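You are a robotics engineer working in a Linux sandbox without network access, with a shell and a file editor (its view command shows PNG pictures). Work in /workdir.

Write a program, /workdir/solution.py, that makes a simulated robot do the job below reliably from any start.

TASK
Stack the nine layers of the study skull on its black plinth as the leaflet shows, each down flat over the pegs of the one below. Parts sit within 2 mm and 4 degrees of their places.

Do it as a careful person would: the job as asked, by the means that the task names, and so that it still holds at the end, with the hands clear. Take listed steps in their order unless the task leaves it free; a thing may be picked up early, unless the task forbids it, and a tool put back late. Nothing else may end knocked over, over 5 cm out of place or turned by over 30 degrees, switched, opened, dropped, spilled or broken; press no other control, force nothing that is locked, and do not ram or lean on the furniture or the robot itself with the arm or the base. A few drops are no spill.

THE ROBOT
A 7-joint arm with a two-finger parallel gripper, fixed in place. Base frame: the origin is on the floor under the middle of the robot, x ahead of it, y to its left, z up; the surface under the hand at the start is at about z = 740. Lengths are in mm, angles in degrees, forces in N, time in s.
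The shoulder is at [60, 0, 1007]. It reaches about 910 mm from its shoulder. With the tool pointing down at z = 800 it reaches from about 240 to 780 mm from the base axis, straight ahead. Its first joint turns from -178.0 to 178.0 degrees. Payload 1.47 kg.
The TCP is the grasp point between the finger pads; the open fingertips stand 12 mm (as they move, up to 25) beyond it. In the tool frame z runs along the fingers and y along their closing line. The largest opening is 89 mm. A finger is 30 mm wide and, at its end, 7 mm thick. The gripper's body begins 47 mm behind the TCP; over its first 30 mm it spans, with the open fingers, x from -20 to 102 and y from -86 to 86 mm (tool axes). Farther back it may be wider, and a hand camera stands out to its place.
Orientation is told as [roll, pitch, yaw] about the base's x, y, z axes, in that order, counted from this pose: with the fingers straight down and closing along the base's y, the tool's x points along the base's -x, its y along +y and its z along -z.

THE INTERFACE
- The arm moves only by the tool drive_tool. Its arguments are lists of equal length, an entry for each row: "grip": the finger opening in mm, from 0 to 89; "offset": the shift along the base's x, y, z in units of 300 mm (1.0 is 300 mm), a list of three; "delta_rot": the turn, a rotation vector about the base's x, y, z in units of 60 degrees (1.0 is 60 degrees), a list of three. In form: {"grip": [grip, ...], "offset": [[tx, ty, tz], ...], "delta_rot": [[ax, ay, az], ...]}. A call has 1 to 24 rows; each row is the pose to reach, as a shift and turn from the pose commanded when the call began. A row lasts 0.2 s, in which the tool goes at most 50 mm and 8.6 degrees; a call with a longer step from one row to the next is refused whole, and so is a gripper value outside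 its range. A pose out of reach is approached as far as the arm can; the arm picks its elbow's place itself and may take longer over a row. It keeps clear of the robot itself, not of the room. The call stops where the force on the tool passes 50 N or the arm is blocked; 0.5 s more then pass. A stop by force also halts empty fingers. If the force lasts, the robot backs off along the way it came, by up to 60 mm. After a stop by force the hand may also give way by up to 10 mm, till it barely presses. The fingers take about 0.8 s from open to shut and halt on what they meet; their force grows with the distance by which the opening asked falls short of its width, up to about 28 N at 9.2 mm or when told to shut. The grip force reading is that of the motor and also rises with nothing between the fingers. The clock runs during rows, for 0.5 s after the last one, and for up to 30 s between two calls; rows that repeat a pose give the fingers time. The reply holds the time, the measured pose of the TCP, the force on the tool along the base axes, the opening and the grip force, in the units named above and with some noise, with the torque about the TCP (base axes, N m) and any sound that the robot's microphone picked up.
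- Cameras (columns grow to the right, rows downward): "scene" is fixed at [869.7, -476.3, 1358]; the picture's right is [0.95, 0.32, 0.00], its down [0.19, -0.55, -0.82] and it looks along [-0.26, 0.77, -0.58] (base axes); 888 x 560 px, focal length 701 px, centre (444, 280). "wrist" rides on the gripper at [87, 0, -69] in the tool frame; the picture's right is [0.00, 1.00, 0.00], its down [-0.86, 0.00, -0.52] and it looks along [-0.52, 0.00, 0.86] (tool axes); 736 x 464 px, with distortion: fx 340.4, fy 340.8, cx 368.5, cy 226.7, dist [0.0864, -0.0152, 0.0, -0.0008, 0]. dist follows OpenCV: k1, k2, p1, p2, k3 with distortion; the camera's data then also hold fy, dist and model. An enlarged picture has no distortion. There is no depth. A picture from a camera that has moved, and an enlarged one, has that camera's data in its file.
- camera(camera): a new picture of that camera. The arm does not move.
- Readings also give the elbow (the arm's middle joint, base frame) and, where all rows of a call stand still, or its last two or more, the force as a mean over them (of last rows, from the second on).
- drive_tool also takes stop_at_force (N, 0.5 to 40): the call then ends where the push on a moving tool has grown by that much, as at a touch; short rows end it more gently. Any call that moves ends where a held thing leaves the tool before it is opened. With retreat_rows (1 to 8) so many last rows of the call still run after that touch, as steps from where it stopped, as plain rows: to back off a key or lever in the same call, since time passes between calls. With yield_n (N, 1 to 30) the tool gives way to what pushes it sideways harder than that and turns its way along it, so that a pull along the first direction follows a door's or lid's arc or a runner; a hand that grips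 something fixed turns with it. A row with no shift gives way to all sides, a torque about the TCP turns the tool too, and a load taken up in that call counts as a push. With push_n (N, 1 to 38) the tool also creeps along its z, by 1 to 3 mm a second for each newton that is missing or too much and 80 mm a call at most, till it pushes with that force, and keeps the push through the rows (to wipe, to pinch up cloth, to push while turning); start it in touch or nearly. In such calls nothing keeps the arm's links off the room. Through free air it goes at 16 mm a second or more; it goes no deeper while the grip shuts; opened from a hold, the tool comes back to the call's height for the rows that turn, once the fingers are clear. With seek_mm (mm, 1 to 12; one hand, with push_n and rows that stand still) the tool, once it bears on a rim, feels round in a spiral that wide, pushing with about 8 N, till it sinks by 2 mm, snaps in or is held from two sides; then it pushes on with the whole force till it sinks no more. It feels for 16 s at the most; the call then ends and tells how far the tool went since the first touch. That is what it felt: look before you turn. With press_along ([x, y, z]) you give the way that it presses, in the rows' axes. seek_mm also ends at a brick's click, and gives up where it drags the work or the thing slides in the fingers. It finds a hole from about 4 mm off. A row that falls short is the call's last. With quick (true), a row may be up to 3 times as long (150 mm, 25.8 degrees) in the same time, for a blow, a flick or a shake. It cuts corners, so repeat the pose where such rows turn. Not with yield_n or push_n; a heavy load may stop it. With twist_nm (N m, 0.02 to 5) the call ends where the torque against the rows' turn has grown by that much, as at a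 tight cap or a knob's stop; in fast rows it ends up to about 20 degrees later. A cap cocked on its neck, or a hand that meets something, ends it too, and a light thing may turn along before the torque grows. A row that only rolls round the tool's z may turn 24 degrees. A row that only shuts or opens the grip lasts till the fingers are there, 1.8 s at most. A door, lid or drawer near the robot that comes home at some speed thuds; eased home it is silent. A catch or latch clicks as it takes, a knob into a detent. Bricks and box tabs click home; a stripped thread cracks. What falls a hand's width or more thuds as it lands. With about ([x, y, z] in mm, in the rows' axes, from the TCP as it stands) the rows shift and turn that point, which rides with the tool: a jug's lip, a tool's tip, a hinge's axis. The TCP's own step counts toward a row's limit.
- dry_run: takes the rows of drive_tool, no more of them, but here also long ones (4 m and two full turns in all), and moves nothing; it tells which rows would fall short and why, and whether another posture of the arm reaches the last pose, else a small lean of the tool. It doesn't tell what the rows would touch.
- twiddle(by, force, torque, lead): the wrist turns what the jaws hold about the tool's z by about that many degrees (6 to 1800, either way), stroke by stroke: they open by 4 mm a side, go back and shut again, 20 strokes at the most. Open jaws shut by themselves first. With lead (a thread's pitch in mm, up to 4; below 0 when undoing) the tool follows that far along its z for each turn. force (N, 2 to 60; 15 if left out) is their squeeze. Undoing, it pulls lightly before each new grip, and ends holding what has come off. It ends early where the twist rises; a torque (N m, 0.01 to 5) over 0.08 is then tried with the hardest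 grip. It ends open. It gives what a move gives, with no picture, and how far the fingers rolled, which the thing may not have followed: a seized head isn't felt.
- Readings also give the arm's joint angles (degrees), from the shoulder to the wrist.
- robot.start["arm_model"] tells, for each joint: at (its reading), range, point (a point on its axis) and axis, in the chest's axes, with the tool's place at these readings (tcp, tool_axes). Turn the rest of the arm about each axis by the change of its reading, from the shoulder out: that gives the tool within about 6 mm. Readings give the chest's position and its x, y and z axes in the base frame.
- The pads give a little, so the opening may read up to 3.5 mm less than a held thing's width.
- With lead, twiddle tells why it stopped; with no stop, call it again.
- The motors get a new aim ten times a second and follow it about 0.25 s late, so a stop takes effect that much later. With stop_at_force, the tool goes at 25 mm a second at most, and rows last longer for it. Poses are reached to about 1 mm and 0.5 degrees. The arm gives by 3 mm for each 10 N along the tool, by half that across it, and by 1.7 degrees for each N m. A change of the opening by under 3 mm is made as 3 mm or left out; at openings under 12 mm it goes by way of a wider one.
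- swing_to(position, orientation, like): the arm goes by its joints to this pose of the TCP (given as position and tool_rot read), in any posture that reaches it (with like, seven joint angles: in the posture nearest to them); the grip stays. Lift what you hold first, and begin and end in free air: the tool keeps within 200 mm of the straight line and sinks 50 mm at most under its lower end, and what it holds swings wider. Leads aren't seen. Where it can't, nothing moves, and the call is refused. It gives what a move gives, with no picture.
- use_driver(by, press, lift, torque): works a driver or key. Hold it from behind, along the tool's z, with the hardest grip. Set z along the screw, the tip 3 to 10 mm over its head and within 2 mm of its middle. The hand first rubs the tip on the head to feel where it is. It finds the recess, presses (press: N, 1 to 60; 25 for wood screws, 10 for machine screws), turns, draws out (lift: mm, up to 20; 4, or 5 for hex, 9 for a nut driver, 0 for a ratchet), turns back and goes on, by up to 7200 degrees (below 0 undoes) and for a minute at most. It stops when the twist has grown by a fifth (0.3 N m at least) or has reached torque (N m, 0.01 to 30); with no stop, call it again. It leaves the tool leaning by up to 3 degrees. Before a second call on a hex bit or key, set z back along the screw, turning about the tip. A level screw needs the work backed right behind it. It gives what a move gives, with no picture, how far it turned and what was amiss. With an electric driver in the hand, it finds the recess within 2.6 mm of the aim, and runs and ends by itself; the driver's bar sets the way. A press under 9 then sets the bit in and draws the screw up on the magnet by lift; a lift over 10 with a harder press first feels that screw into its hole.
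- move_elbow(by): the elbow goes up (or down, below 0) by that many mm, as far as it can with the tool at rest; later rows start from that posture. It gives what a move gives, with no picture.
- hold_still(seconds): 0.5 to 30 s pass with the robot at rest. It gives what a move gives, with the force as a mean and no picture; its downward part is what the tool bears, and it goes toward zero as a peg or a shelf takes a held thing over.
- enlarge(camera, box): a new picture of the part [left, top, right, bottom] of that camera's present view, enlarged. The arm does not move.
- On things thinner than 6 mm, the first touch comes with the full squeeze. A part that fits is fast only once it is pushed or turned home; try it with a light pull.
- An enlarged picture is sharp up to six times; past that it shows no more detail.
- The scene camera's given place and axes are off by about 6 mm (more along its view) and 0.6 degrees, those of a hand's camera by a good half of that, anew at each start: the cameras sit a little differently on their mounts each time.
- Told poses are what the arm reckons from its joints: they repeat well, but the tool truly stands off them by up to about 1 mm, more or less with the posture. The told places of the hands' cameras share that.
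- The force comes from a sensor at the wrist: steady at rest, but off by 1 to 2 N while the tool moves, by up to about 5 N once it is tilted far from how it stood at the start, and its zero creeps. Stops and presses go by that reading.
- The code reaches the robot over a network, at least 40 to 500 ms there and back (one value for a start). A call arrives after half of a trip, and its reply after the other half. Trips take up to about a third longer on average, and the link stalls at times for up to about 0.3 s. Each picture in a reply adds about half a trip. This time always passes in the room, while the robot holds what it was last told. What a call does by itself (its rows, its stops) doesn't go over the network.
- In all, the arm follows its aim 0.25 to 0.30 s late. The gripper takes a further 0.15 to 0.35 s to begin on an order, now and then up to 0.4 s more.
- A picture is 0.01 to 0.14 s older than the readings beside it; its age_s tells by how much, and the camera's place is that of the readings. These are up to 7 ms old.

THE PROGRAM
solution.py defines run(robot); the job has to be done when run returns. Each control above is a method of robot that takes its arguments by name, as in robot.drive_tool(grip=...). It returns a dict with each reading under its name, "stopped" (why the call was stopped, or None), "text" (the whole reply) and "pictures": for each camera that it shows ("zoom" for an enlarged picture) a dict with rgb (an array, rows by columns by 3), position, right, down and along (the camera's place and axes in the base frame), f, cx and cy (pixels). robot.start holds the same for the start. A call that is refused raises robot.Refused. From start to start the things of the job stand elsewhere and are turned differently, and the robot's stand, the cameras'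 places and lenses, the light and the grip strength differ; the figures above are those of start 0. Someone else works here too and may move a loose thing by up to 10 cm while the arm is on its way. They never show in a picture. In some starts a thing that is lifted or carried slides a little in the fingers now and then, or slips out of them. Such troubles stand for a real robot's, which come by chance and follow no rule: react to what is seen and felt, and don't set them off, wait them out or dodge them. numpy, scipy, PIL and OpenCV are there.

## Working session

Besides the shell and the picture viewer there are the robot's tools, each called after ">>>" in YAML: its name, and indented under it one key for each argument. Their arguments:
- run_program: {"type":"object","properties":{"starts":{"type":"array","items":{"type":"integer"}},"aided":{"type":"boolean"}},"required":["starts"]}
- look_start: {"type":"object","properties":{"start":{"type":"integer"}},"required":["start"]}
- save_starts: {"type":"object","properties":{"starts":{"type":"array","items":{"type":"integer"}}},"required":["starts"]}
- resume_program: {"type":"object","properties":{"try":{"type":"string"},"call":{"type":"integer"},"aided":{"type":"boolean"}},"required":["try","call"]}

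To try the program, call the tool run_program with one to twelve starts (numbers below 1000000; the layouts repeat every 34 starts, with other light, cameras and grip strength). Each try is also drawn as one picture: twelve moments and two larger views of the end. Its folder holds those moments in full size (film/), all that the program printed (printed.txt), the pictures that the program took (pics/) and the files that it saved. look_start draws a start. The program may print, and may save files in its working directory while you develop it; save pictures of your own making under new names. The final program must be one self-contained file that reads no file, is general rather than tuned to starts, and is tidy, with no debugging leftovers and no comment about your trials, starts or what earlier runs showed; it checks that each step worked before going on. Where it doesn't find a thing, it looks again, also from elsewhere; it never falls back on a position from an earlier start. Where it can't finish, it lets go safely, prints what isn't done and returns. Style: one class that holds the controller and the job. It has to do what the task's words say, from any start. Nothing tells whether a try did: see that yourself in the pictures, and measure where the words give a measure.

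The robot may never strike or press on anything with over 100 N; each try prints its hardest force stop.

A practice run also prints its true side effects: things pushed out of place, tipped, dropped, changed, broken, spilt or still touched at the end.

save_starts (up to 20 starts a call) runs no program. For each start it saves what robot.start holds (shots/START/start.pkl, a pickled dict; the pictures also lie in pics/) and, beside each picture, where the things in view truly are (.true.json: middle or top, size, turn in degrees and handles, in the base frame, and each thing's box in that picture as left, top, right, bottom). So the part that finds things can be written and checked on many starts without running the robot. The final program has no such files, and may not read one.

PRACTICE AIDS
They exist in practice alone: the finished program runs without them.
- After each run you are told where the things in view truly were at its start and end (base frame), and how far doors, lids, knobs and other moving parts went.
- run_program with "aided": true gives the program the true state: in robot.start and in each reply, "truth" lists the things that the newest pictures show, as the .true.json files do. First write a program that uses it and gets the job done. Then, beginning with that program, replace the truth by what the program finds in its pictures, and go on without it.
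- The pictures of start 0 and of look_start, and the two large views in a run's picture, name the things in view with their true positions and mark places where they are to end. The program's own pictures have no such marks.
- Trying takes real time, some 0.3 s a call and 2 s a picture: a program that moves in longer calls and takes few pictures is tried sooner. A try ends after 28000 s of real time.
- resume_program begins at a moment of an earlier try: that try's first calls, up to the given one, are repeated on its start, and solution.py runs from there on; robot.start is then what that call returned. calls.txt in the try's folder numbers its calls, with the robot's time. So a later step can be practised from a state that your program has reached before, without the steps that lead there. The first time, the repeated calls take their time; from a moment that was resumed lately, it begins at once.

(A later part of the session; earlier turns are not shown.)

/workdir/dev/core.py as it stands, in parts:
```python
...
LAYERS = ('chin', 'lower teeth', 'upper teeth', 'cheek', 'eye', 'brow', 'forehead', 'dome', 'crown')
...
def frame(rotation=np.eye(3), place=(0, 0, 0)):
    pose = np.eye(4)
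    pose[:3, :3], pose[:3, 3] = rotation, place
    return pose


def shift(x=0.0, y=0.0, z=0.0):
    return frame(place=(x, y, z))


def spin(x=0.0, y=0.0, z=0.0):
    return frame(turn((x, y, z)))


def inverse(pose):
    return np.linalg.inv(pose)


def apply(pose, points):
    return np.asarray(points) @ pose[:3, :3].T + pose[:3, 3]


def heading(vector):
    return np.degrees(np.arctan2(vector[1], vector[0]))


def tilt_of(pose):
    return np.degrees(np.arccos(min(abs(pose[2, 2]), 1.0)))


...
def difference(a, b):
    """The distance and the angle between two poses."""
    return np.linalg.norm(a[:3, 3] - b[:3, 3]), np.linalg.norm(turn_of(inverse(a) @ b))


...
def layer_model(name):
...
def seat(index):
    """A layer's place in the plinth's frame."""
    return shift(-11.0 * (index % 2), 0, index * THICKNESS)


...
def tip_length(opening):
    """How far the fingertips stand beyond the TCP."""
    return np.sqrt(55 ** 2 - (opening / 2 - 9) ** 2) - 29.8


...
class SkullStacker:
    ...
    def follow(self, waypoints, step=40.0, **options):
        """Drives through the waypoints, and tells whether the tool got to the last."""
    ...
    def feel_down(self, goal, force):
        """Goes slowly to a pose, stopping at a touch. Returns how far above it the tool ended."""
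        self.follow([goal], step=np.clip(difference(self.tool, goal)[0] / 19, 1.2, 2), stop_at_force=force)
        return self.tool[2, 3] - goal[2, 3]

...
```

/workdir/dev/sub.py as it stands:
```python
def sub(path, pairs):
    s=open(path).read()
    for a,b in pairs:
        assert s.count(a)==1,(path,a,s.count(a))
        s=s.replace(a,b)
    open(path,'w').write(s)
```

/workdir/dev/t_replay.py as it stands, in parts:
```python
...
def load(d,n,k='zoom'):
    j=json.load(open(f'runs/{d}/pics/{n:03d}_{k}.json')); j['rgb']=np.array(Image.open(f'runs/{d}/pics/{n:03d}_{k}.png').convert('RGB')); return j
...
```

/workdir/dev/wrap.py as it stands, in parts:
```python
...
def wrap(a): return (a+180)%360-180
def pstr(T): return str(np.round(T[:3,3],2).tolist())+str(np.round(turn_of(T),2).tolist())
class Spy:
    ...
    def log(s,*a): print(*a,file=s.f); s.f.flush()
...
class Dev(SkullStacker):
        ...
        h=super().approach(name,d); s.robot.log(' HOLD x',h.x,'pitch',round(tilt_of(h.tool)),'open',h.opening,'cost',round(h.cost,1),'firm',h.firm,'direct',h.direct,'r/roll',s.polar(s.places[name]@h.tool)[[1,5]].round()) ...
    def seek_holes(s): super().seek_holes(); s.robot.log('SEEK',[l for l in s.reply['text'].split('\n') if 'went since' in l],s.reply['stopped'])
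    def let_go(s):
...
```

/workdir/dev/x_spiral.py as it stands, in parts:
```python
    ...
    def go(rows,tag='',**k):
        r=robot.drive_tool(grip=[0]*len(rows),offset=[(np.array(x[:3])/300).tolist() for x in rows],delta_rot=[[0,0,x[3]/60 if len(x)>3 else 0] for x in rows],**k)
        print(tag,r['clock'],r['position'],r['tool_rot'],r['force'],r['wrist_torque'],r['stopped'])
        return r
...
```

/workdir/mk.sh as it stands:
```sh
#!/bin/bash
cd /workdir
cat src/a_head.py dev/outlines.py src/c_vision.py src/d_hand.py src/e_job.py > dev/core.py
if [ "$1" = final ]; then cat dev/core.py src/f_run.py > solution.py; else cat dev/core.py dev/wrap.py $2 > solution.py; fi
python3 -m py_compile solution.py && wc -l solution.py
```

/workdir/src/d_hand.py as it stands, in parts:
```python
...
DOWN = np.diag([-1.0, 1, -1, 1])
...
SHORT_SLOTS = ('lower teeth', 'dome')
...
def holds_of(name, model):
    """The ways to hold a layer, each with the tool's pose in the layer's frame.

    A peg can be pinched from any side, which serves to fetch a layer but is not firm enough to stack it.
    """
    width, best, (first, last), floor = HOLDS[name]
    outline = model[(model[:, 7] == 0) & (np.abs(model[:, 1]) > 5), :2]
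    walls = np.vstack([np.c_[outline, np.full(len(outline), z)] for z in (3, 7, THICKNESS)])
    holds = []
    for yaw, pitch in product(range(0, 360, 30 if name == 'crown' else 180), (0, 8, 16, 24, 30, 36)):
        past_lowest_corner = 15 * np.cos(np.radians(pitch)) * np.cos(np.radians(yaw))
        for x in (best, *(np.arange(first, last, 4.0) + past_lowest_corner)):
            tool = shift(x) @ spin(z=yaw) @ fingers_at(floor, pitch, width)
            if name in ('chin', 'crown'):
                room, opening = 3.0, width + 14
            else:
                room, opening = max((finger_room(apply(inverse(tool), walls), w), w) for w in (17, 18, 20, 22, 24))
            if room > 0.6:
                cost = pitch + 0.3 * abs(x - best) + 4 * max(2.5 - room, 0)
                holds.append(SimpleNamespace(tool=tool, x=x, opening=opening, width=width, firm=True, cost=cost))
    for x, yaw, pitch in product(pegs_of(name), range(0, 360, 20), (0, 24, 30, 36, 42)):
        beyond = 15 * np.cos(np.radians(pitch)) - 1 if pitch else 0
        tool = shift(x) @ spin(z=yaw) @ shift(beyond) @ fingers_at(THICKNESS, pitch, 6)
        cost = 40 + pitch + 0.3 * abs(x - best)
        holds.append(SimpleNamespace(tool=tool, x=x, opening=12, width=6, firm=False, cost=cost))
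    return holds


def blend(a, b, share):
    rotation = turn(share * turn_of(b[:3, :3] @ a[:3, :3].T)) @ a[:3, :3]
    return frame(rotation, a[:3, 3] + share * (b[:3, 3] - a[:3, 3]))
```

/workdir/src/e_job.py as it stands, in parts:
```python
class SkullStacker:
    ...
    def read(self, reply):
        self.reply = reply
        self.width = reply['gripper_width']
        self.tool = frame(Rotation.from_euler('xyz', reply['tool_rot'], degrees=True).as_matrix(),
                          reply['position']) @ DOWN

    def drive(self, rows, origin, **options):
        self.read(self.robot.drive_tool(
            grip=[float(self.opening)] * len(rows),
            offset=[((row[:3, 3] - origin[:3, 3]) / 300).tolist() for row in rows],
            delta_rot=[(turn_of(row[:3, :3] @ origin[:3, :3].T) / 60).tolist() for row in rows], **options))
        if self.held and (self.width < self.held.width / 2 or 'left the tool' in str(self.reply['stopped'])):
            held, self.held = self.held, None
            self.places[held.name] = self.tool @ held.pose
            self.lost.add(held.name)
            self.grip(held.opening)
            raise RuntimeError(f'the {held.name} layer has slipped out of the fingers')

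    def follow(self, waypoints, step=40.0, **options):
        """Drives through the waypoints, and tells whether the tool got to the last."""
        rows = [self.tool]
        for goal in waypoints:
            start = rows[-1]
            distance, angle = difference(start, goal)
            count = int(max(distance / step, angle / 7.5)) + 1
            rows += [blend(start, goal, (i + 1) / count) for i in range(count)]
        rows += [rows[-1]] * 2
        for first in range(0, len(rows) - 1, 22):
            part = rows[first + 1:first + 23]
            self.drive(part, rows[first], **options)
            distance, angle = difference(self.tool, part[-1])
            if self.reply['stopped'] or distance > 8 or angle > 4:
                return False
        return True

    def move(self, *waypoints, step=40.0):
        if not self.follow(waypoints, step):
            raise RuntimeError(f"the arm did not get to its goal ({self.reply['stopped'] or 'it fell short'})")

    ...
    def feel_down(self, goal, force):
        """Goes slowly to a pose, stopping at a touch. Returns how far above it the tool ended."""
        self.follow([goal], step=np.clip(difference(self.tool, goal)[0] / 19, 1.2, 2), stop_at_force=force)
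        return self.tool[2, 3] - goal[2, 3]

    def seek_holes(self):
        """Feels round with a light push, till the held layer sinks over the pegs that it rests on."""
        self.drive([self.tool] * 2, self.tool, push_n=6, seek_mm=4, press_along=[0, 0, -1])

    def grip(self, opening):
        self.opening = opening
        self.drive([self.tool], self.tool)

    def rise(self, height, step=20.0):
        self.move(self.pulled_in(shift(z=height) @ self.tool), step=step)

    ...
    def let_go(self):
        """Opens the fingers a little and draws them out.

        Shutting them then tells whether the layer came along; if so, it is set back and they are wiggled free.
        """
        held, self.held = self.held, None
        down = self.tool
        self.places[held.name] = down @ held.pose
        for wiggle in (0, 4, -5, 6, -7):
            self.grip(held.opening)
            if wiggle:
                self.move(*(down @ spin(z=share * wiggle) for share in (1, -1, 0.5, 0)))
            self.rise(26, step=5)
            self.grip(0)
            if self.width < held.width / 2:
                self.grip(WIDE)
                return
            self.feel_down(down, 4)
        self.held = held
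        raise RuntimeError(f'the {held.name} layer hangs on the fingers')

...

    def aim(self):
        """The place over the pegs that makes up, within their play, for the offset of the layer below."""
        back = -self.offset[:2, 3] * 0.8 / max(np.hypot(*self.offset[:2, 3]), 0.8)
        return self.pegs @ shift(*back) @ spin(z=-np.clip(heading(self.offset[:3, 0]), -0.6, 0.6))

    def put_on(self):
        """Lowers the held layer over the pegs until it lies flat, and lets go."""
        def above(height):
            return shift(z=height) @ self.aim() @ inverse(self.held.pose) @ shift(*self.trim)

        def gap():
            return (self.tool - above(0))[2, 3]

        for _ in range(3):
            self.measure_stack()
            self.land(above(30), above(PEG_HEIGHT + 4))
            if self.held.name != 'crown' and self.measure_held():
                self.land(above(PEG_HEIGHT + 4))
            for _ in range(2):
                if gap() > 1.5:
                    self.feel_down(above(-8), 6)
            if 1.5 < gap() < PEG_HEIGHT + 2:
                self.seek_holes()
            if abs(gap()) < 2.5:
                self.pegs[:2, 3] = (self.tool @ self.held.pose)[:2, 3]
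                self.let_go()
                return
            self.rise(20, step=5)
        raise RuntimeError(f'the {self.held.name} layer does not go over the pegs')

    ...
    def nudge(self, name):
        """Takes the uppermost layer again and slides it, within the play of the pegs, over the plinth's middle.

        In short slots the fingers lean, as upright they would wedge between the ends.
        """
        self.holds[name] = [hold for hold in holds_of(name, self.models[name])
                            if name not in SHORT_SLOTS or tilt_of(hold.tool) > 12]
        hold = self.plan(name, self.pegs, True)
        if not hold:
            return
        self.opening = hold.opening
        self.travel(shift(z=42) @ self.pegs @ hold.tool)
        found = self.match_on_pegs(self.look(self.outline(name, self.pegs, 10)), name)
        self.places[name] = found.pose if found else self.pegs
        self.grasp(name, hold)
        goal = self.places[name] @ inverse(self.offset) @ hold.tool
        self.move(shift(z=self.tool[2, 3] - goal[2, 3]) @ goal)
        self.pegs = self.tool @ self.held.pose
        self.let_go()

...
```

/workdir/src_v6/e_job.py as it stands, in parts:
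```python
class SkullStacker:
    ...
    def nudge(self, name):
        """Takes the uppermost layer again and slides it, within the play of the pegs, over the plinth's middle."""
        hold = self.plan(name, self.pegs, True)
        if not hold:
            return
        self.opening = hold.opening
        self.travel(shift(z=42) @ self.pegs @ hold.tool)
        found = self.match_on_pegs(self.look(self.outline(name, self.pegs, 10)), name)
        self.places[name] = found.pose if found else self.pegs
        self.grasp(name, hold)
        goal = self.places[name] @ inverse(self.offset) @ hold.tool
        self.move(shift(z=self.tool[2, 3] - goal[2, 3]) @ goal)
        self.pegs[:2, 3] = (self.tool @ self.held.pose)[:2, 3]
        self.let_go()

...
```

```bash
cd /workdir && cp -r src src_v8 && cat > /tmp/e.py <<'EOF'
import sys; sys.path.insert(0,'dev')
from sub import sub
sub('src/d_hand.py',[
('''    A peg can be pinched from any side, which serves to fetch a layer but is not firm enough to stack it.
''','''    In short slots the fingers lean, as upright they would wedge between the ends. A peg can be pinched from any
    side, which serves to fetch a layer but is not firm enough to stack it.
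'''),
('''    holds = []
    for yaw, pitch in product(range(0, 360, 30 if name == 'crown' else 180), (0, 8, 16, 24, 30, 36)):
''','''    pitches = (16, 24, 30, 36) if name in SHORT_SLOTS else (0, 8, 16, 24, 30, 36)
    holds = []
    for yaw, pitch in product(range(0, 360, 30 if name == 'crown' else 180), pitches):
'''),
])
sub('src/e_job.py',[
('''                          reply['position']) @ DOWN

    def drive(self, rows, origin, **options):
        self.read(''','''                          reply['position']) @ DOWN
        self.command = self.tool

    def drive(self, rows, **options):
        """Runs rows of poses. They count from the commanded pose, about which the measured one scatters."""
        origin = self.command
        self.read('''),
('''for row in rows], **options))
''','''for row in rows], **options))
        if not self.reply['stopped'] and max(difference(self.tool, rows[-1])) < 1.5:
            self.command = blend(rows[-1], self.tool, 0.25)
'''),
('''        rows = [self.tool]
''','''        rows = [self.command]
'''),
('''        for first in range(0, len(rows) - 1, 22):
            part = rows[first + 1:first + 23]
            self.drive(part, rows[first], **options)
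''','''        for first in range(1, len(rows), 22):
            part = rows[first:first + 22]
            self.drive(part, **options)
'''),
('''    def seek_holes(self):
        """Feels round with a light push, till the held layer sinks over the pegs that it rests on."""
        self.drive([self.tool] * 2, self.tool, push_n=6, seek_mm=4, press_along=[0, 0, -1])
''','''    def press(self):
        """Keeps up a light push, under which the held layer slides down the pegs' tapers."""
        self.drive([self.command] * 14, push_n=8, press_along=[0, 0, -1])

    def seek_holes(self):
        """Feels round with a light push, till the held layer sinks over the pegs that it rests on."""
        self.drive([self.command] * 2, push_n=6, seek_mm=4, press_along=[0, 0, -1])

    def circle_in(self, centre):
        """Slides the held layer in shrinking circles. Each layer below is drawn along till it lies in line."""
        centre = shift(z=(self.command - centre)[2, 3]) @ centre
        radii = np.linspace(0.8 + 0.25 * self.stacked, 0, 14 + 3 * self.stacked)
        self.move(*(shift(*apply(spin(z=45 * i), (radius, 0, 0))) @ centre for i, radius in enumerate(radii)))
'''),
('''        self.drive([self.tool], self.tool)
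''','''        self.drive([self.command])
'''),
('''shift(z=height) @ self.tool), step=step)''','''shift(z=height) @ self.command), step=step)'''),
('''        down = self.tool
        self.places[held.name] = down @ held.pose
''','''        down = self.command
        self.places[held.name] = self.tool @ held.pose
'''),
('''    def aim(self):
        """The place over the pegs that makes up, within their play, for the offset of the layer below."""
        back = -self.offset[:2, 3] * 0.8 / max(np.hypot(*self.offset[:2, 3]), 0.8)
        return self.pegs @ shift(*back) @ spin(z=-np.clip(heading(self.offset[:3, 0]), -0.6, 0.6))

''',''),
('''        """Lowers the held layer over the pegs until it lies flat, and lets go."""
        def above(height):
            return shift(z=height) @ self.aim() @ inverse(self.held.pose) @ shift(*self.trim)
''','''        """Lowers the held layer over the pegs until it lies flat, centres it over the plinth, and lets go."""
        def above(height, offset=np.eye(4)):
            return shift(z=height) @ self.pegs @ inverse(self.held.pose @ offset) @ shift(*self.trim)
'''),
('''            for _ in range(2):
                if gap() > 1.5:
                    self.feel_down(above(-8), 6)
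            if 1.5 < gap() < PEG_HEIGHT + 2:
                self.seek_holes()
            if abs(gap()) < 2.5:
''','''            self.feel_down(above(-8), 5)
            if gap() > 1.5:
                self.press()
                if 1.5 < gap() < PEG_HEIGHT + 2:
                    self.seek_holes()
                self.rise(3, step=2)
                self.feel_down(shift(z=-8) @ self.command, 5)
            if abs(gap()) < 2.5:
                self.circle_in(above(0, self.offset))
'''),
('''        """Takes the uppermost layer again and slides it, within the play of the pegs, over the plinth's middle.

        In short slots the fingers lean, as upright they would wedge between the ends.
        """
        self.holds[name] = [hold for hold in holds_of(name, self.models[name])
                            if name not in SHORT_SLOTS or tilt_of(hold.tool) > 12]
''','''        """Takes the uppermost layer again and slides it, within the play of the pegs, over the plinth's middle."""
'''),
('''        goal = self.places[name] @ inverse(self.offset) @ hold.tool
        self.move(shift(z=self.tool[2, 3] - goal[2, 3]) @ goal)
''','''        self.circle_in(self.places[name] @ inverse(self.offset) @ hold.tool)
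'''),
])
EOF
python3 /tmp/e.py && grep -n "def put_on" -A36 src/e_job.py
```

```text
559:    def put_on(self):
560-        """Lowers the held layer over the pegs until it lies flat, centres it over the plinth, and lets go."""
561-        def above(height, offset=np.eye(4)):
562-            return shift(z=height) @ self.pegs @ inverse(self.held.pose @ offset) @ shift(*self.trim)
563-
564-        def gap():
565-            return (self.tool - above(0))[2, 3]
566-
567-        for _ in range(3):
568-            self.measure_stack()
569-            self.land(above(30), above(PEG_HEIGHT + 4))
570-            if self.held.name != 'crown' and self.measure_held():
571-                self.land(above(PEG_HEIGHT + 4))
572-            self.feel_down(above(-8), 5)
573-            if gap() > 1.5:
574-                self.press()
575-                if 1.5 < gap() < PEG_HEIGHT + 2:
576-                    self.seek_holes()
577-                self.rise(3, step=2)
578-                self.feel_down(shift(z=-8) @ self.command, 5)
579-            if abs(gap()) < 2.5:
580-                self.circle_in(above(0, self.offset))
581-                self.pegs[:2, 3] = (self.tool @ self.held.pose)[:2, 3]
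582-                self.let_go()
583-                return
584-            self.rise(20, step=5)
585-        raise RuntimeError(f'the {self.held.name} layer does not go over the pegs')
586-
587-    def is_seated(self, name):
588-        """Looks whether a layer lies flat on its pegs, and notes its offset from its place on the plinth."""
589-        self.pegs = levelled(self.pegs, TABLE + PLINTH_HEIGHT + self.stacked * THICKNESS)
590-        if name == 'crown' and not all(map(self.knob_in_place, (0, 80))):
591-            return False
592-        view = self.view_plinth()
593-        found = self.match_on_pegs(view, name)
594-        free = found if name == 'crown' else self.match(view, name, self.pegs, 10, [0], footless=True)
595-        if not (found and free):
```

```bash
cd /workdir && cat > /tmp/e.py <<'EOF'
import sys; sys.path.insert(0,'dev')
from sub import sub
sub('src/e_job.py',[
('''        self.follow([goal], step=np.clip(difference(self.tool, goal)[0] / 19, 1.2, 2), stop_at_force=force)
''','''        start, way = self.command, (goal - self.command)[:3, 3]
        if not self.follow([goal], step=np.clip(np.linalg.norm(way) / 19, 1.2, 2), stop_at_force=force):
            self.command = blend(start, goal, (self.tool - start)[:3, 3] @ way / (way @ way))
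'''),
('''        self.move(*(shift(*apply(spin(z=45 * i), (radius, 0, 0))) @ centre for i, radius in enumerate(radii)))
''','''        self.move(*(shift(*apply(spin(z=45 * i), (r, 0, 0))) @ centre for i, r in enumerate(radii)), step=3)
'''),
])
sub('dev/wrap.py',[
('''    offs=[]
''','''    offs=[]
    def drive(s,rows,**k):
        super().drive(rows,**k)
        if not s.reply['stopped'] and len(rows)>2 and rows[-1] is rows[-2]: s.robot.log('   e',pstr(frame(s.tool[:3,:3]@rows[-1][:3,:3].T,(s.tool-rows[-1])[:3,3])))
    def press(s): z=s.tool[2,3]; super().press(); s.robot.log('PRESS',round(z-s.tool[2,3],1)); s.offs.append('P')
    def circle_in(s,c): t=s.tool; super().circle_in(c); s.robot.log('CIRCLE from',np.round((t-c)[:2,3],2),'ends',np.round((s.tool-c)[:2,3],2),'F',s.reply['force'])
    def confirm_seat(s,name):
        super().confirm_seat(name)
        if s.robot.truth:
            s.robot.camera(camera='scene'); s.rec.append(dict(who='state',name=name,offset=s.offset,tool=s.tool,plinth=s.places['plinth'],truth=dict(s.robot.truth)))
'''),
("def seek_holes(s): super().seek_holes();","def seek_holes(s): super().seek_holes(); s.offs.append('S');"),
])
EOF
python3 /tmp/e.py && ./mk.sh && python3 - <<'EOF'
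import sys; sys.path.insert(0,'/workdir/dev')
from core import *
for n in SHORT_SLOTS:
    for h in sorted(holds_of(n,layer_model(n)),key=lambda h:h.cost)[:8]:
        lo=apply(h.tool,[[-15,0,tip_length(14)]])[0]
        print(n,round(h.x,1),'pitch',round(tilt_of(h.tool)),'dir',round(h.tool[0,0]),'corner',lo.round(1),'open',h.opening,'cost',round(h.cost,1))
EOF
python3 dev/t_plan.py -25 2>&1 | tail -12
```

```text
1318 solution.py
lower teeth -18.4 pitch 16 dir -1 corner [-4.  -0.   4.5] open 18 cost 20.6
lower teeth -13.6 pitch 16 dir 1 corner [-28.    0.    4.5] open 18 cost 20.6
lower teeth -22.4 pitch 16 dir -1 corner [-8.  -0.   4.5] open 18 cost 24.8
lower teeth -21.7 pitch 24 dir -1 corner [-8.  -0.   4.5] open 20 cost 25.6
lower teeth -10.3 pitch 24 dir 1 corner [-24.    0.    4.5] open 20 cost 25.9
lower teeth -25.7 pitch 24 dir -1 corner [-12.   -0.    4.5] open 20 cost 27.7
lower teeth -6.3 pitch 24 dir 1 corner [-20.    0.    4.5] open 20 cost 29.1
lower teeth -14.3 pitch 24 dir 1 corner [-28.    0.    4.5] open 18 cost 29.1
dome 12.4 pitch 16 dir 1 corner [-2.   0.   5.3] open 18 cost 19.7
dome 7.6 pitch 16 dir -1 corner [22.  -0.   5.3] open 18 cost 21.3
dome 3.6 pitch 16 dir -1 corner [18.  -0.   5.3] open 18 cost 21.9
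dome 16.4 pitch 16 dir 1 corner [2.  0.  5.3] open 18 cost 23.7
dome 4.3 pitch 24 dir -1 corner [18.  -0.   5.3] open 20 cost 25.5
dome 15.7 pitch 24 dir 1 corner [2.  0.  5.3] open 20 cost 25.9
dome 0.3 pitch 24 dir -1 corner [14.  -0.   5.3] open 20 cost 26.7
dome 19.7 pitch 24 dir 1 corner [6.  0.  5.3] open 20 cost 27.2
22 ['lower teeth:RELAY bar p16 roll5 to r525 d0 turn54 0.3s', 'upper teeth:RELAY bar p16 roll49 to r564 d198 turn6 0.2s', 'eye:RELAY bar p0 roll9 to r328 d0 turn69 0.8s', 'dome:p16 c20 roll-23,6']
23 ['lower teeth:p16 c21 roll-33,10', 'forehead:RELAY bar p0 roll5 to r612 d0 turn55 0.8s', 'dome:p16 c21 roll-29,11']
24 ['lower teeth:RELAY bar p24 roll-15 to r565 d428 turn8 0.2s', 'upper teeth:RELAY bar p24 roll24 to r565 d248 turn37 0.3s', 'dome:p16 c21 roll-68,13']
25 ['lower teeth:p16 c21 roll-9,15', 'dome:RELAY bar p16 roll-13 to r471 d0 turn47 0.8s']
26 ['lower teeth:p16 c21 roll-13,14', 'upper teeth:p16 c16 roll-57,14', 'dome:p16 c21 roll131,14']
27 ['lower teeth:RELAY bar p16 roll-1 to r591 d0 turn59 0.4s', 'upper teeth:RELAY bar p24 roll35 to r594 d198 turn5 0.4s', 'dome:RELAY bar p16 roll-19 to r392 d0 turn41 0.7s', 'crown?']
28 ['lower teeth:RELAY bar p16 roll21 to r605 d0 turn40 0.4s', 'dome:p16 c21 roll51,6']
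29 ['lower teeth:RELAY bar p16 roll92 to r358 d466 turn2 0.2s', 'dome:p16 c20 roll138,18']
30 ['lower teeth:p16 c21 roll24,24', 'upper teeth:RELAY PEG p24 roll-0 to r563 d493 turn4 0.3s', 'dome:RELAY bar p16 roll-25 to r433 d9 turn36 0.7s']
31 ['lower teeth:p16 c21 roll64,37', 'upper teeth:RELAY PEG p24 roll-8 to r619 d199 turn4 0.2s', 'dome:p16 c20 roll13,35']
32 ['lower teeth:p16 c21 roll27,-73', 'upper teeth:RELAY PEG p24 roll6 to r498 d516 turn0 0.2s', 'dome:p16 c20 roll-25,-70']
33 ['lower teeth:p16 c21 roll-140,29', 'forehead:RELAY PEG p24 roll6 to r632 d170 turn11 0.4s', 'dome:p16 c20 roll-116,28']
```

>>> run_program:
  starts: [271,264,267,254,226,236]
  aided: true

```text
start 271: the program ran to its end; ended at 544 s after 272 calls; force stops 0; side effects: none; picture: runs/051_start271/film.png
truly, at the start (base frame, mm): skull plinth middle [574.0, 352.0, 751.0], turned 152.0 degrees; chin layer middle [532.0, 93.0, 757.0], turned -45.0 degrees; lower teeth layer middle [434.0, 498.0, 757.0], turned 5.0 degrees; upper teeth layer middle [794.0, 155.0, 757.0], turned 66.0 degrees; cheek layer middle [657.0, 217.0, 757.0], turned -45.0 degrees; eye layer middle [291.0, 283.0, 757.0], turned 151.0 degrees; brow layer middle [665.0, 16.0, 757.0], turned 155.0 degrees; forehead layer middle [338.0, 665.0, 754.0], turned 65.0 degrees; dome layer middle [133.0, 452.0, 755.0], turned 54.0 degrees; crown layer middle [244.0, 493.0, 762.0], turned -176.0 degrees; skull board middle [304.0, 445.0, 744.0], turned -45.0 degrees
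truly, at the end (base frame, mm): skull plinth middle [574.0, 352.0, 751.0], turned 152.0 degrees; chin layer middle [574.0, 354.0, 765.0], turned 152.0 degrees; lower teeth layer middle [570.0, 347.0, 776.0], turned 152.0 degrees; upper teeth layer middle [568.0, 343.0, 787.0], turned 152.0 degrees; cheek layer middle [566.0, 339.0, 799.0], turned 152.0 degrees; eye layer middle [565.0, 336.0, 810.0], turned 153.0 degrees; brow layer middle [565.0, 337.0, 821.0], turned 153.0 degrees; forehead layer middle [563.0, 335.0, 832.0], turned 153.0 degrees; dome layer middle [565.0, 337.0, 842.0], turned 153.0 degrees; crown layer middle [568.0, 343.0, 860.0], turned 153.0 degrees; skull leaflet middle [721.0, 537.0, 873.0], turned -46.0 degrees; layer board middle [636.0, 113.0, 744.0], turned -45.0 degrees; skull board middle [304.0, 445.0, 744.0], turned -45.0 degrees
All nine layers are stacked.
END err [(1.0,0,0),(1.2,0,0),(1.2,0,0),(1.1,0,0),(0.6,0,1),(1.0,0,1),(1.9,0,1),(1.0,0,1),(1.2,0,1)]
real 805 calls 272 clock 544.0 offsets [[-0.2,-0.3],[-0.7,-0.1],[1.1,0.3],'N',[0.3,-0.1],[0.8,0.6],'N',[0.3,-0.4],[-0.2,-0.2],[0.1,-0.3],[-0.1,-0.1],[-0.5,-0.7],[-0.6,0.8]]

start 264: the program ran to its end; ended at 533 s after 260 calls; force stops 0; side effects: none; picture: runs/051_start264/film.png
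truly, at the start (base frame, mm): skull plinth middle [533.0, -147.0, 751.0], turned -93.0 degrees; chin layer middle [392.0, -311.0, 757.0], turned -90.0 degrees; lower teeth layer middle [588.0, 55.0, 757.0], turned -98.0 degrees; upper teeth layer middle [640.0, -459.0, 757.0], turned 174.0 degrees; cheek layer middle [615.0, -317.0, 757.0], turned -92.0 degrees; eye layer middle [409.0, 26.0, 757.0], turned -98.0 degrees; brow layer middle [374.0, -450.0, 757.0], turned 163.0 degrees; forehead layer middle [667.0, 224.0, 757.0], turned -153.0 degrees; dome layer middle [348.0, 247.0, 756.0], turned 80.0 degrees; crown layer middle [523.0, 210.0, 762.0], turned -165.0 degrees; skull board middle [512.0, 126.0, 744.0], turned -98.0 degrees
truly, at the end (base frame, mm): skull plinth middle [532.0, -148.0, 751.0], turned -93.0 degrees; chin layer middle [531.0, -148.0, 765.0], turned -92.0 degrees; lower teeth layer middle [538.0, -148.0, 776.0], turned -92.0 degrees; upper teeth layer middle [543.0, -148.0, 787.0], turned -92.0 degrees; cheek layer middle [547.0, -148.0, 799.0], turned -92.0 degrees; eye layer middle [550.0, -148.0, 810.0], turned -91.0 degrees; brow layer middle [548.0, -148.0, 821.0], turned -91.0 degrees; forehead layer middle [552.0, -148.0, 832.0], turned -91.0 degrees; dome layer middle [548.0, -149.0, 842.0], turned -91.0 degrees; crown layer middle [542.0, -149.0, 860.0], turned -92.0 degrees; skull leaflet middle [840.0, -146.0, 873.0], turned -83.0 degrees; layer board middle [480.0, -370.0, 744.0], turned -90.0 degrees; skull board middle [512.0, 126.0, 744.0], turned -98.0 degrees
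All nine layers are stacked.
END err [(0.5,0,1),(0.6,0,1),(0.6,0,1),(1.1,0,1),(1.2,0,2),(2.2,0,2),(1.5,0,2),(1.8,0,2),(1.3,0,1)]
real 794 calls 260 clock 532.3 offsets ['P',[-0.5,0.3],[-0.2,0.1],[0.2,0.3],[0.5,-0.0],[0.4,-0.0],[1.0,-0.0],[-1.1,0.6],'N',[-0.1,-0.3],[-0.5,0.2],[0.7,0.2]]

start 267: the program ran to its end; ended at 637 s after 308 calls; force stops 0; side effects: none; picture: runs/051_start267/film.png
truly, at the start (base frame, mm): skull plinth middle [390.0, -94.0, 751.0], turned 92.0 degrees; chin layer middle [319.0, -256.0, 757.0], turned 96.0 degrees; lower teeth layer middle [594.0, 104.0, 757.0], turned 16.0 degrees; upper teeth layer middle [550.0, -389.0, 757.0], turned 8.0 degrees; cheek layer middle [523.0, -255.0, 757.0], turned -89.0 degrees; eye layer middle [323.0, 69.0, 757.0], turned 121.0 degrees; brow layer middle [349.0, -408.0, 757.0], turned -110.0 degrees; forehead layer middle [527.0, 266.0, 757.0], turned 165.0 degrees; dome layer middle [306.0, 217.0, 756.0], turned -90.0 degrees; crown layer middle [339.0, 309.0, 754.0], turned -65.0 degrees; skull board middle [427.0, 157.0, 744.0], turned -90.0 degrees; yellow t-shirt middle [532.0, 484.0, 775.0], its own corners (two of the hem, then the upper outer ends) [[507.0, 544.0, 741.0], [554.0, 493.0, 741.0], [520.0, 381.0, 742.0], [492.0, 460.0, 741.0]], the middle of its top edge [511.0, 468.0, 817.0], 17% lying open; skull leaflet middle [783.0, -72.0, 873.0], turned -86.0 degrees
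truly, at the end (base frame, mm): skull plinth middle [386.0, -94.0, 751.0], turned 93.0 degrees; chin layer middle [387.0, -94.0, 765.0], turned 93.0 degrees; lower teeth layer middle [380.0, -94.0, 776.0], turned 93.0 degrees; upper teeth layer middle [375.0, -95.0, 787.0], turned 93.0 degrees; cheek layer middle [371.0, -95.0, 799.0], turned 94.0 degrees; eye layer middle [368.0, -96.0, 810.0], turned 94.0 degrees; brow layer middle [369.0, -96.0, 821.0], turned 94.0 degrees; forehead layer middle [365.0, -95.0, 832.0], turned 94.0 degrees; dome layer middle [369.0, -95.0, 842.0], turned 94.0 degrees; crown layer middle [375.0, -95.0, 860.0], turned 94.0 degrees; layer board middle [435.0, -315.0, 744.0], turned -89.0 degrees; skull board middle [427.0, 157.0, 744.0], turned -90.0 degrees
All nine layers are stacked.
END err [(0.5,0,0),(0.6,0,0),(0.5,0,0),(0.8,0,1),(1.2,0,1),(1.4,0,1),(0.1,0,1),(0.8,0,1),(0.5,0,1)]
real 1005 calls 308 clock 636.9 offsets ['P','S',[0.3,-0.2],'P','S',[-0.5,-0.6],[0.8,-0.0],[0.5,0.5],'P',[-1.4,-0.4],'N',[0.3,-0.2],[0.9,0.3],[-0.9,-1.6],'N',[0.4,-0.6],[-1.2,-0.3],'N',[-0.6,0.3],[-0.1,-0.4]]

start 254: the program ran to its end; ended at 511 s after 239 calls; force stops 0; side effects: none; picture: runs/051_start254/film.png
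truly, at the start (base frame, mm): skull plinth middle [583.0, 328.0, 751.0], turned -137.0 degrees; chin layer middle [576.0, 62.0, 757.0], turned -49.0 degrees; lower teeth layer middle [475.0, 459.0, 757.0], turned 118.0 degrees; upper teeth layer middle [783.0, 85.0, 757.0], turned -49.0 degrees; cheek layer middle [709.0, 177.0, 757.0], turned -49.0 degrees; eye layer middle [356.0, 210.0, 754.0], turned -61.0 degrees; brow layer middle [658.0, -56.0, 757.0], turned -20.0 degrees; forehead layer middle [361.0, 577.0, 757.0], turned 159.0 degrees; dome layer middle [238.0, 491.0, 755.0], turned -177.0 degrees; crown layer middle [394.0, 352.0, 762.0], turned -27.0 degrees; skull board middle [339.0, 410.0, 744.0], turned -45.0 degrees; yellow t-shirt middle [175.0, 718.0, 775.0], its own corners (two of the hem, then the upper outer ends) [[115.0, 743.0, 741.0], [184.0, 740.0, 741.0], [240.0, 637.0, 742.0], [164.0, 673.0, 741.0]], the middle of its top edge [172.0, 692.0, 817.0], 17% lying open
truly, at the end (base frame, mm): skull plinth middle [583.0, 328.0, 751.0], turned -137.0 degrees; upper teeth layer middle [591.0, 320.0, 787.0], turned -136.0 degrees; cheek layer middle [595.0, 317.0, 799.0], turned -136.0 degrees; eye layer middle [597.0, 315.0, 810.0], turned -136.0 degrees; brow layer middle [597.0, 316.0, 821.0], turned -136.0 degrees; forehead layer middle [598.0, 313.0, 832.0], turned -136.0 degrees; dome layer middle [596.0, 315.0, 842.0], turned -136.0 degrees; crown layer middle [591.0, 321.0, 860.0], turned -136.0 degrees; skull leaflet middle [711.0, 537.0, 873.0], turned -37.0 degrees; layer board middle [681.0, 75.0, 744.0], turned -49.0 degrees; skull board middle [339.0, 410.0, 744.0], turned -45.0 degrees
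All nine layers are stacked.
END err [(0.1,0,0),(0.6,0,0),(0.4,0,1),(1.3,0,1),(1.4,0,1),(2.1,0,1),(0.8,0,1),(0.9,0,1),(1.2,0,1)]
real 754 calls 239 clock 510.8 offsets [[-0.1,0.1],[-0.1,0.6],[-0.4,0.5],[-0.3,-0.1],[-0.7,0.3],[0.2,0.3],[-0.3,-0.1],[0.5,0.5],[0.6,-0.5]]

start 226: the program ran to its end; ended at 690 s after 294 calls; force stops 0; side effects: none; picture: runs/051_start226/film.png
truly, at the start (base frame, mm): skull plinth middle [533.0, -241.0, 751.0], turned 69.0 degrees; chin layer middle [416.0, -431.0, 757.0], turned -86.0 degrees; lower teeth layer middle [571.0, -42.0, 757.0], turned -89.0 degrees; upper teeth layer middle [595.0, -537.0, 757.0], turned -86.0 degrees; cheek layer middle [591.0, -419.0, 757.0], turned -86.0 degrees; eye layer middle [397.0, -46.0, 757.0], turned -89.0 degrees; brow layer middle [420.0, -549.0, 757.0], turned -86.0 degrees; forehead layer middle [672.0, 89.0, 755.0], turned 102.0 degrees; dome layer middle [350.0, 86.0, 756.0], turned 83.0 degrees; crown layer middle [489.0, 164.0, 754.0], turned 54.0 degrees; skull board middle [484.0, 15.0, 744.0], turned -89.0 degrees; skull leaflet middle [826.0, -253.0, 873.0], turned -86.0 degrees
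truly, at the end (base frame, mm): skull plinth middle [533.0, -241.0, 751.0], turned 69.0 degrees; chin layer middle [534.0, -241.0, 765.0], turned 69.0 degrees; lower teeth layer middle [527.0, -239.0, 776.0], turned 70.0 degrees; upper teeth layer middle [522.0, -237.0, 787.0], turned 71.0 degrees; cheek layer middle [518.0, -235.0, 799.0], turned 71.0 degrees; eye layer middle [514.0, -235.0, 810.0], turned 71.0 degrees; brow layer middle [515.0, -235.0, 821.0], turned 71.0 degrees; forehead layer middle [513.0, -234.0, 832.0], turned 71.0 degrees; dome layer middle [516.0, -235.0, 842.0], turned 71.0 degrees; crown layer middle [522.0, -237.0, 860.0], turned 71.0 degrees; skull leaflet middle [826.0, -253.0, 873.0], turned -86.0 degrees; layer board middle [508.0, -484.0, 744.0], turned -86.0 degrees; skull board middle [484.0, 15.0, 744.0], turned -89.0 degrees
Trouble: the fingers did not get hold of the chin layer.
Trouble: the arm did not get to its goal (it fell short).
All nine layers are stacked.
END err [(0.7,0,0),(0.3,0,1),(0.5,0,2),(0.4,0,2),(1.7,0,2),(1.3,0,2),(0.7,0,2),(0.5,0,2),(0.5,0,2)]
real 889 calls 294 clock 689.1 offsets [[0.4,0.1],[-0.6,0.0],[0.8,-0.5],[0.7,-0.1],[-0.2,-0.6],[0.4,-0.4],[-0.3,0.7],[-0.5,0.1],[-1.0,0.3]]

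start 236: the program ran to its end; ended at 676 s after 314 calls; force stops 0; side effects: none; picture: runs/051_start236/film.png
truly, at the start (base frame, mm): skull plinth middle [507.0, -283.0, 751.0], turned -12.0 degrees; chin layer middle [358.0, -463.0, 757.0], turned -89.0 degrees; lower teeth layer middle [562.0, -83.0, 757.0], turned 106.0 degrees; upper teeth layer middle [597.0, -597.0, 757.0], turned -10.0 degrees; cheek layer middle [534.0, -459.0, 757.0], turned -89.0 degrees; eye layer middle [400.0, -71.0, 757.0], turned -81.0 degrees; brow layer middle [356.0, -580.0, 757.0], turned -89.0 degrees; forehead layer middle [547.0, 105.0, 757.0], turned -88.0 degrees; dome layer middle [299.0, 80.0, 756.0], turned 83.0 degrees; crown layer middle [430.0, 111.0, 759.0], turned 150.0 degrees; skull board middle [429.0, -27.0, 744.0], turned -85.0 degrees; skull leaflet middle [781.0, -271.0, 873.0], turned -92.0 degrees; layer board middle [447.0, -520.0, 744.0], turned -89.0 degrees
truly, at the end (base frame, mm): skull plinth middle [507.0, -283.0, 751.0], turned -12.0 degrees; chin layer middle [506.0, -285.0, 765.0], turned -12.0 degrees; lower teeth layer middle [508.0, -277.0, 776.0], turned -12.0 degrees; upper teeth layer middle [509.0, -273.0, 787.0], turned -12.0 degrees; cheek layer middle [510.0, -268.0, 799.0], turned -11.0 degrees; eye layer middle [510.0, -265.0, 810.0], turned -11.0 degrees; brow layer middle [510.0, -266.0, 821.0], turned -11.0 degrees; forehead layer middle [511.0, -263.0, 832.0], turned -11.0 degrees; dome layer middle [510.0, -266.0, 842.0], turned -11.0 degrees; crown layer middle [510.0, -273.0, 860.0], turned -11.0 degrees; skull leaflet middle [781.0, -271.0, 873.0], turned -92.0 degrees; layer board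 middle [447.0, -520.0, 744.0], turned -89.0 degrees; skull board middle [429.0, -27.0, 744.0], turned -85.0 degrees
Trouble: the lower teeth layer has slipped out of the fingers.
Trouble: the brow layer has slipped out of the fingers.
Trouble: the forehead layer has slipped out of the fingers.
Trouble: the dome layer has slipped out of the fingers.
All nine layers are stacked.
END err [(0.9,0,0),(0.5,0,0),(1.0,0,0),(0.5,0,1),(0.9,0,1),(1.0,0,1),(0.7,0,1),(0.8,0,1),(1.2,0,1)]
real 865 calls 314 clock 676.0 offsets [[0.1,-0.2],[0.4,0.4],[0.5,0.8],[0.3,0.5],[0.8,0.4],[0.4,0.4],[0.4,0.4],[0.5,0.3],[0.8,0.4],[0.2,0.7]]
```

```bash
cd /workdir && cat > dev/t_state.py <<'EOF'
import sys,pickle,glob; sys.path.insert(0,'dev')
from core import *
C=dict(zip(LAYERS,(8.5,11.5,-4.2,2.2,-11.7,0,-14,.2,-4.2)))
def wrap(a): return (a+180)%360-180
rows=[]
for d in sorted(sum((glob.glob(f'runs/{r}*/rec.pkl') for r in sys.argv[2:]),[])):
    for r in pickle.load(open(d,'rb')):
        if r['who']!='state': continue
        T=r['truth']; p=T['plinth']; P=shift(*p['centre'][:2])@spin(z=p['yaw']-90)@shift(-7); k=LAYERS.index(r['name'])
        e=[np.r_[apply(inverse(P@seat(i)@shift(C[n])),T[n]['centre'])[:2],wrap(T[n]['yaw']-p['yaw'])] for i,n in enumerate(LAYERS[:k+1])]
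        m=np.r_[r['offset'][:2,3],heading(r['offset'][:3,0])]; end=np.sign(r['tool'][:3,0]@P[:3,0])
        rows.append((d,k,np.array(e),m,end))
        if sys.argv[1]=='v': print(d[5:-8],r['name'][:5],'end',int(end),'meas',m.round(1),'true top',e[-1].round(1),'yaws',[int(x[2]) for x in e])
for k,n in enumerate(LAYERS):
    R=[r for r in rows if r[1]==k]
    f=lambda a:np.round(np.mean(a,0),2) if len(a) else ''
    print(n[:7].ljust(8),len(R),'meas mean',f([r[3] for r in R]),'sd',np.std([r[3] for r in R],0).round(2),'true-meas +',f([r[2][-1]-r[3] for r in R if r[4]>0]),'-',f([r[2][-1]-r[3] for r in R if r[4]<0]),
      'vs below',f([r[2][k]-r[2][k-1] for r in rows if k<=r[1]<=k+1 and k]))
EOF
python3 dev/t_state.py v 051 | grep -v "chin\b.*end\|lower.*end\|upper.*end\|cheek.*end\|eye.*end"; grep -h "^   e" runs/051*/trace.txt | tr -d '[]e' | sed 's/,/ /g; s/\([0-9]\)-/\1 -/g' | awk '{x+=$1*$1;y+=$2*$2;n++} END{print n, sqrt(x/n), sqrt(y/n)}'; grep -h "CIRCLE" runs/051*/trace.txt | tr -d '[]' | awk '{x+=$6*$6;y+=$7*$7;n++} END{print n, sqrt(x/n), sqrt(y/n)}'; grep -h "feel_down left" runs/051*/trace.txt | awk '$3<1.5 && $3>-1' | tr -d '[]' | awk '{x+=$5*$5;y+=$6*$6;n++} END{print n, sqrt(x/n), sqrt(y/n)}'
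```

```text
051_start226 brow end 1 meas [ 0.4 -0.4  0.5] true top [ 0.3 -1.4  1. ] yaws [0, 1, 0, 1, 1, 1]
051_start226 foreh end 1 meas [-0.3  0.7 -0.1] true top [-0.5  0.3  0. ] yaws [0, 0, 0, 0, 0, 0, 0]
051_start226 dome end 1 meas [-0.5  0.1  0.3] true top [-0.6  0.4  1. ] yaws [0, 0, 1, 1, 1, 1, 1, 1]
051_start226 crown end 1 meas [-1.   0.3  0.2] true top [-0.5 -0.2  2. ] yaws [0, 1, 2, 2, 2, 2, 2, 2, 2]
051_start236 brow end 1 meas [0.4 0.4 0.1] true top [ 0.7 -0.6  0. ] yaws [0, 0, 0, 0, 0, 0]
051_start236 foreh end 1 meas [0.5 0.3 0.2] true top [ 0.6 -0.2  0. ] yaws [0, 0, 0, 0, 0, 0, 0]
051_start236 dome end 1 meas [ 0.8  0.4 -0.2] true top [ 1.3  0.6 -1. ] yaws [0, 0, 0, 0, 0, 0, 0, -1]
051_start236 crown end 1 meas [ 0.2  0.7 -0.2] true top [0.8 0.9 1. ] yaws [0, 0, 0, 1, 1, 1, 1, 1, 1]
051_start254 brow end -1 meas [0.2 0.3 0.2] true top [-0.4 -0.6  0. ] yaws [0, 0, 0, 0, 0, 0]
051_start254 foreh end -1 meas [-0.3 -0.1  0.1] true top [-0.9 -0.1  0. ] yaws [0, 0, 0, 0, 0, 0, 0]
051_start254 dome end -1 meas [ 0.5  0.5 -0.1] true top [0.1 0.1 0. ] yaws [0, 0, 0, 0, 0, 0, 0, 0]
051_start254 crown end -1 meas [ 0.6 -0.5 -0. ] true top [ 0.6 -1.1  1. ] yaws [0, 0, 1, 1, 1, 1, 1, 1, 1]
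051_start264 brow end -1 meas [ 1.  -0.  -0.2] true top [2.  0.2 0. ] yaws [0, 0, 0, 0, 0, 0]
051_start264 foreh end -1 meas [-1.1  0.6 -0.1] true top [-1.1  0.8  0. ] yaws [0, 0, 0, 0, 0, 0, 0]
051_start264 foreh end -1 meas [-0.1 -0.3  0.5] true top [-0.  -0.1  1. ] yaws [0, 1, 1, 1, 1, 1, 1]
051_start264 dome end -1 meas [-0.5  0.2  0.1] true top [-0.2  0.1  0. ] yaws [0, 1, 1, 0, 0, 0, 0, 0]
051_start264 crown end -1 meas [0.7 0.2 0.1] true top [1.2 0.5 1. ] yaws [1, 1, 1, 1, 2, 2, 2, 2, 1]
051_start267 brow end 1 meas [ 0.9  0.3 -0.3] true top [ 1.   0.9 -1. ] yaws [-1, -1, 0, 0, 0, -1]
051_start267 foreh end 1 meas [-0.9 -1.6  0.1] true top [-1.1 -0.8  0. ] yaws [0, 0, 0, 0, 0, 0, 0]
051_start267 foreh end 1 meas [ 0.4 -0.6 -0.4] true top [-0.   0.1 -1. ] yaws [0, 0, -1, -1, -1, -1, -1]
051_start267 dome end 1 meas [-1.2 -0.3 -0. ] true top [-1.2 -0.   0. ] yaws [0, 0, 0, 0, 0, 0, 0, 0]
051_start267 dome end 1 meas [-0.6  0.3 -0.3] true top [-1.2  1.  -1. ] yaws [0, 0, 0, 0, -1, -1, -1, -1]
051_start267 crown end 1 meas [-0.1 -0.4 -0.3] true top [ 0.2 -0.4  1. ] yaws [0, 0, 0, 1, 1, 1, 1, 1, 1]
051_start271 brow end 1 meas [ 0.1 -0.3 -0.3] true top [ 0.1 -0.4  0. ] yaws [0, 0, 0, 0, 0, 0]
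051_start271 foreh end 1 meas [-0.1 -0.1 -0. ] true top [-0.5 -0.1  0. ] yaws [0, 0, 0, 0, 0, 0, 0]
051_start271 dome end 1 meas [-0.5 -0.7  0.3] true top [-0.6  0.4  0. ] yaws [0, 0, 0, 0, 0, 0, 0, 0]
051_start271 crown end 1 meas [-0.6  0.8  0.2] true top [0.4 1.1 1. ] yaws [0, 0, 0, 0, 1, 1, 1, 1, 1]
chin     6 meas mean [-0.01 -0.05  0.04] sd [0.31 0.21 0.19] true-meas + [ 0.04 -0.46 -0.04] - [ 0.5  -0.1  -0.04] vs below 
lower t  6 meas mean [-0.27  0.07  0.07] sd [0.38 0.38 0.15] true-meas + [-0.04 -0.15  0.15] - [ 0.94 -0.22  0.49] vs below [0.26 0.08 0.  ]
upper t  7 meas mean [0.48 0.18 0.03] sd [0.45 0.38 0.14] true-meas + [0.4  0.19 0.01] - [-0.28 -0.02 -0.14] vs below [0.11 0.25 0.07]
cheek    7 meas mean [ 0.4   0.13 -0.07] sd [0.34 0.36 0.24] true-meas + [ 0.07 -0.04  0.06] - [-0.29 -0.14  0.08] vs below [ 0.09 -0.02  0.  ]
eye      7 meas mean [-0.15 -0.12 -0.08] sd [0.68 0.33 0.32] true-meas + [-0.43 -0.11  0.11] - [-0.08 -0.43 -0.01] vs below [-0.36 -0.07  0.  ]
brow     6 meas mean [ 0.5   0.07 -0.  ] sd [0.33 0.3  0.29] true-meas + [ 0.12 -0.42  0.  ] - [ 0.18 -0.39 -0.01] vs below [ 0.43 -0.06 -0.07]
forehea  8 meas mean [-0.23 -0.13  0.03] sd [0.52 0.7  0.25] true-meas + [-0.22  0.11 -0.16] - [-0.2   0.14  0.18] vs below [-0.16  0.43  0.  ]
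dome     7 meas mean [-0.29  0.07  0.02] sd [0.63 0.4  0.23] true-meas + [-0.04  0.53 -0.22] - [-0.03 -0.26 -0.  ] vs below [ 0.22  0.12 -0.08]
crown    6 meas mean [-0.02  0.17 -0.01] sd [0.6  0.47 0.21] true-meas + [0.58 0.   1.28] - [ 0.24 -0.16  0.96] vs below [ 0.01  0.25 -0.17]
743 0.325712 0.387735
60 0.36908 0.372767
68 0.263481 0.279648
```

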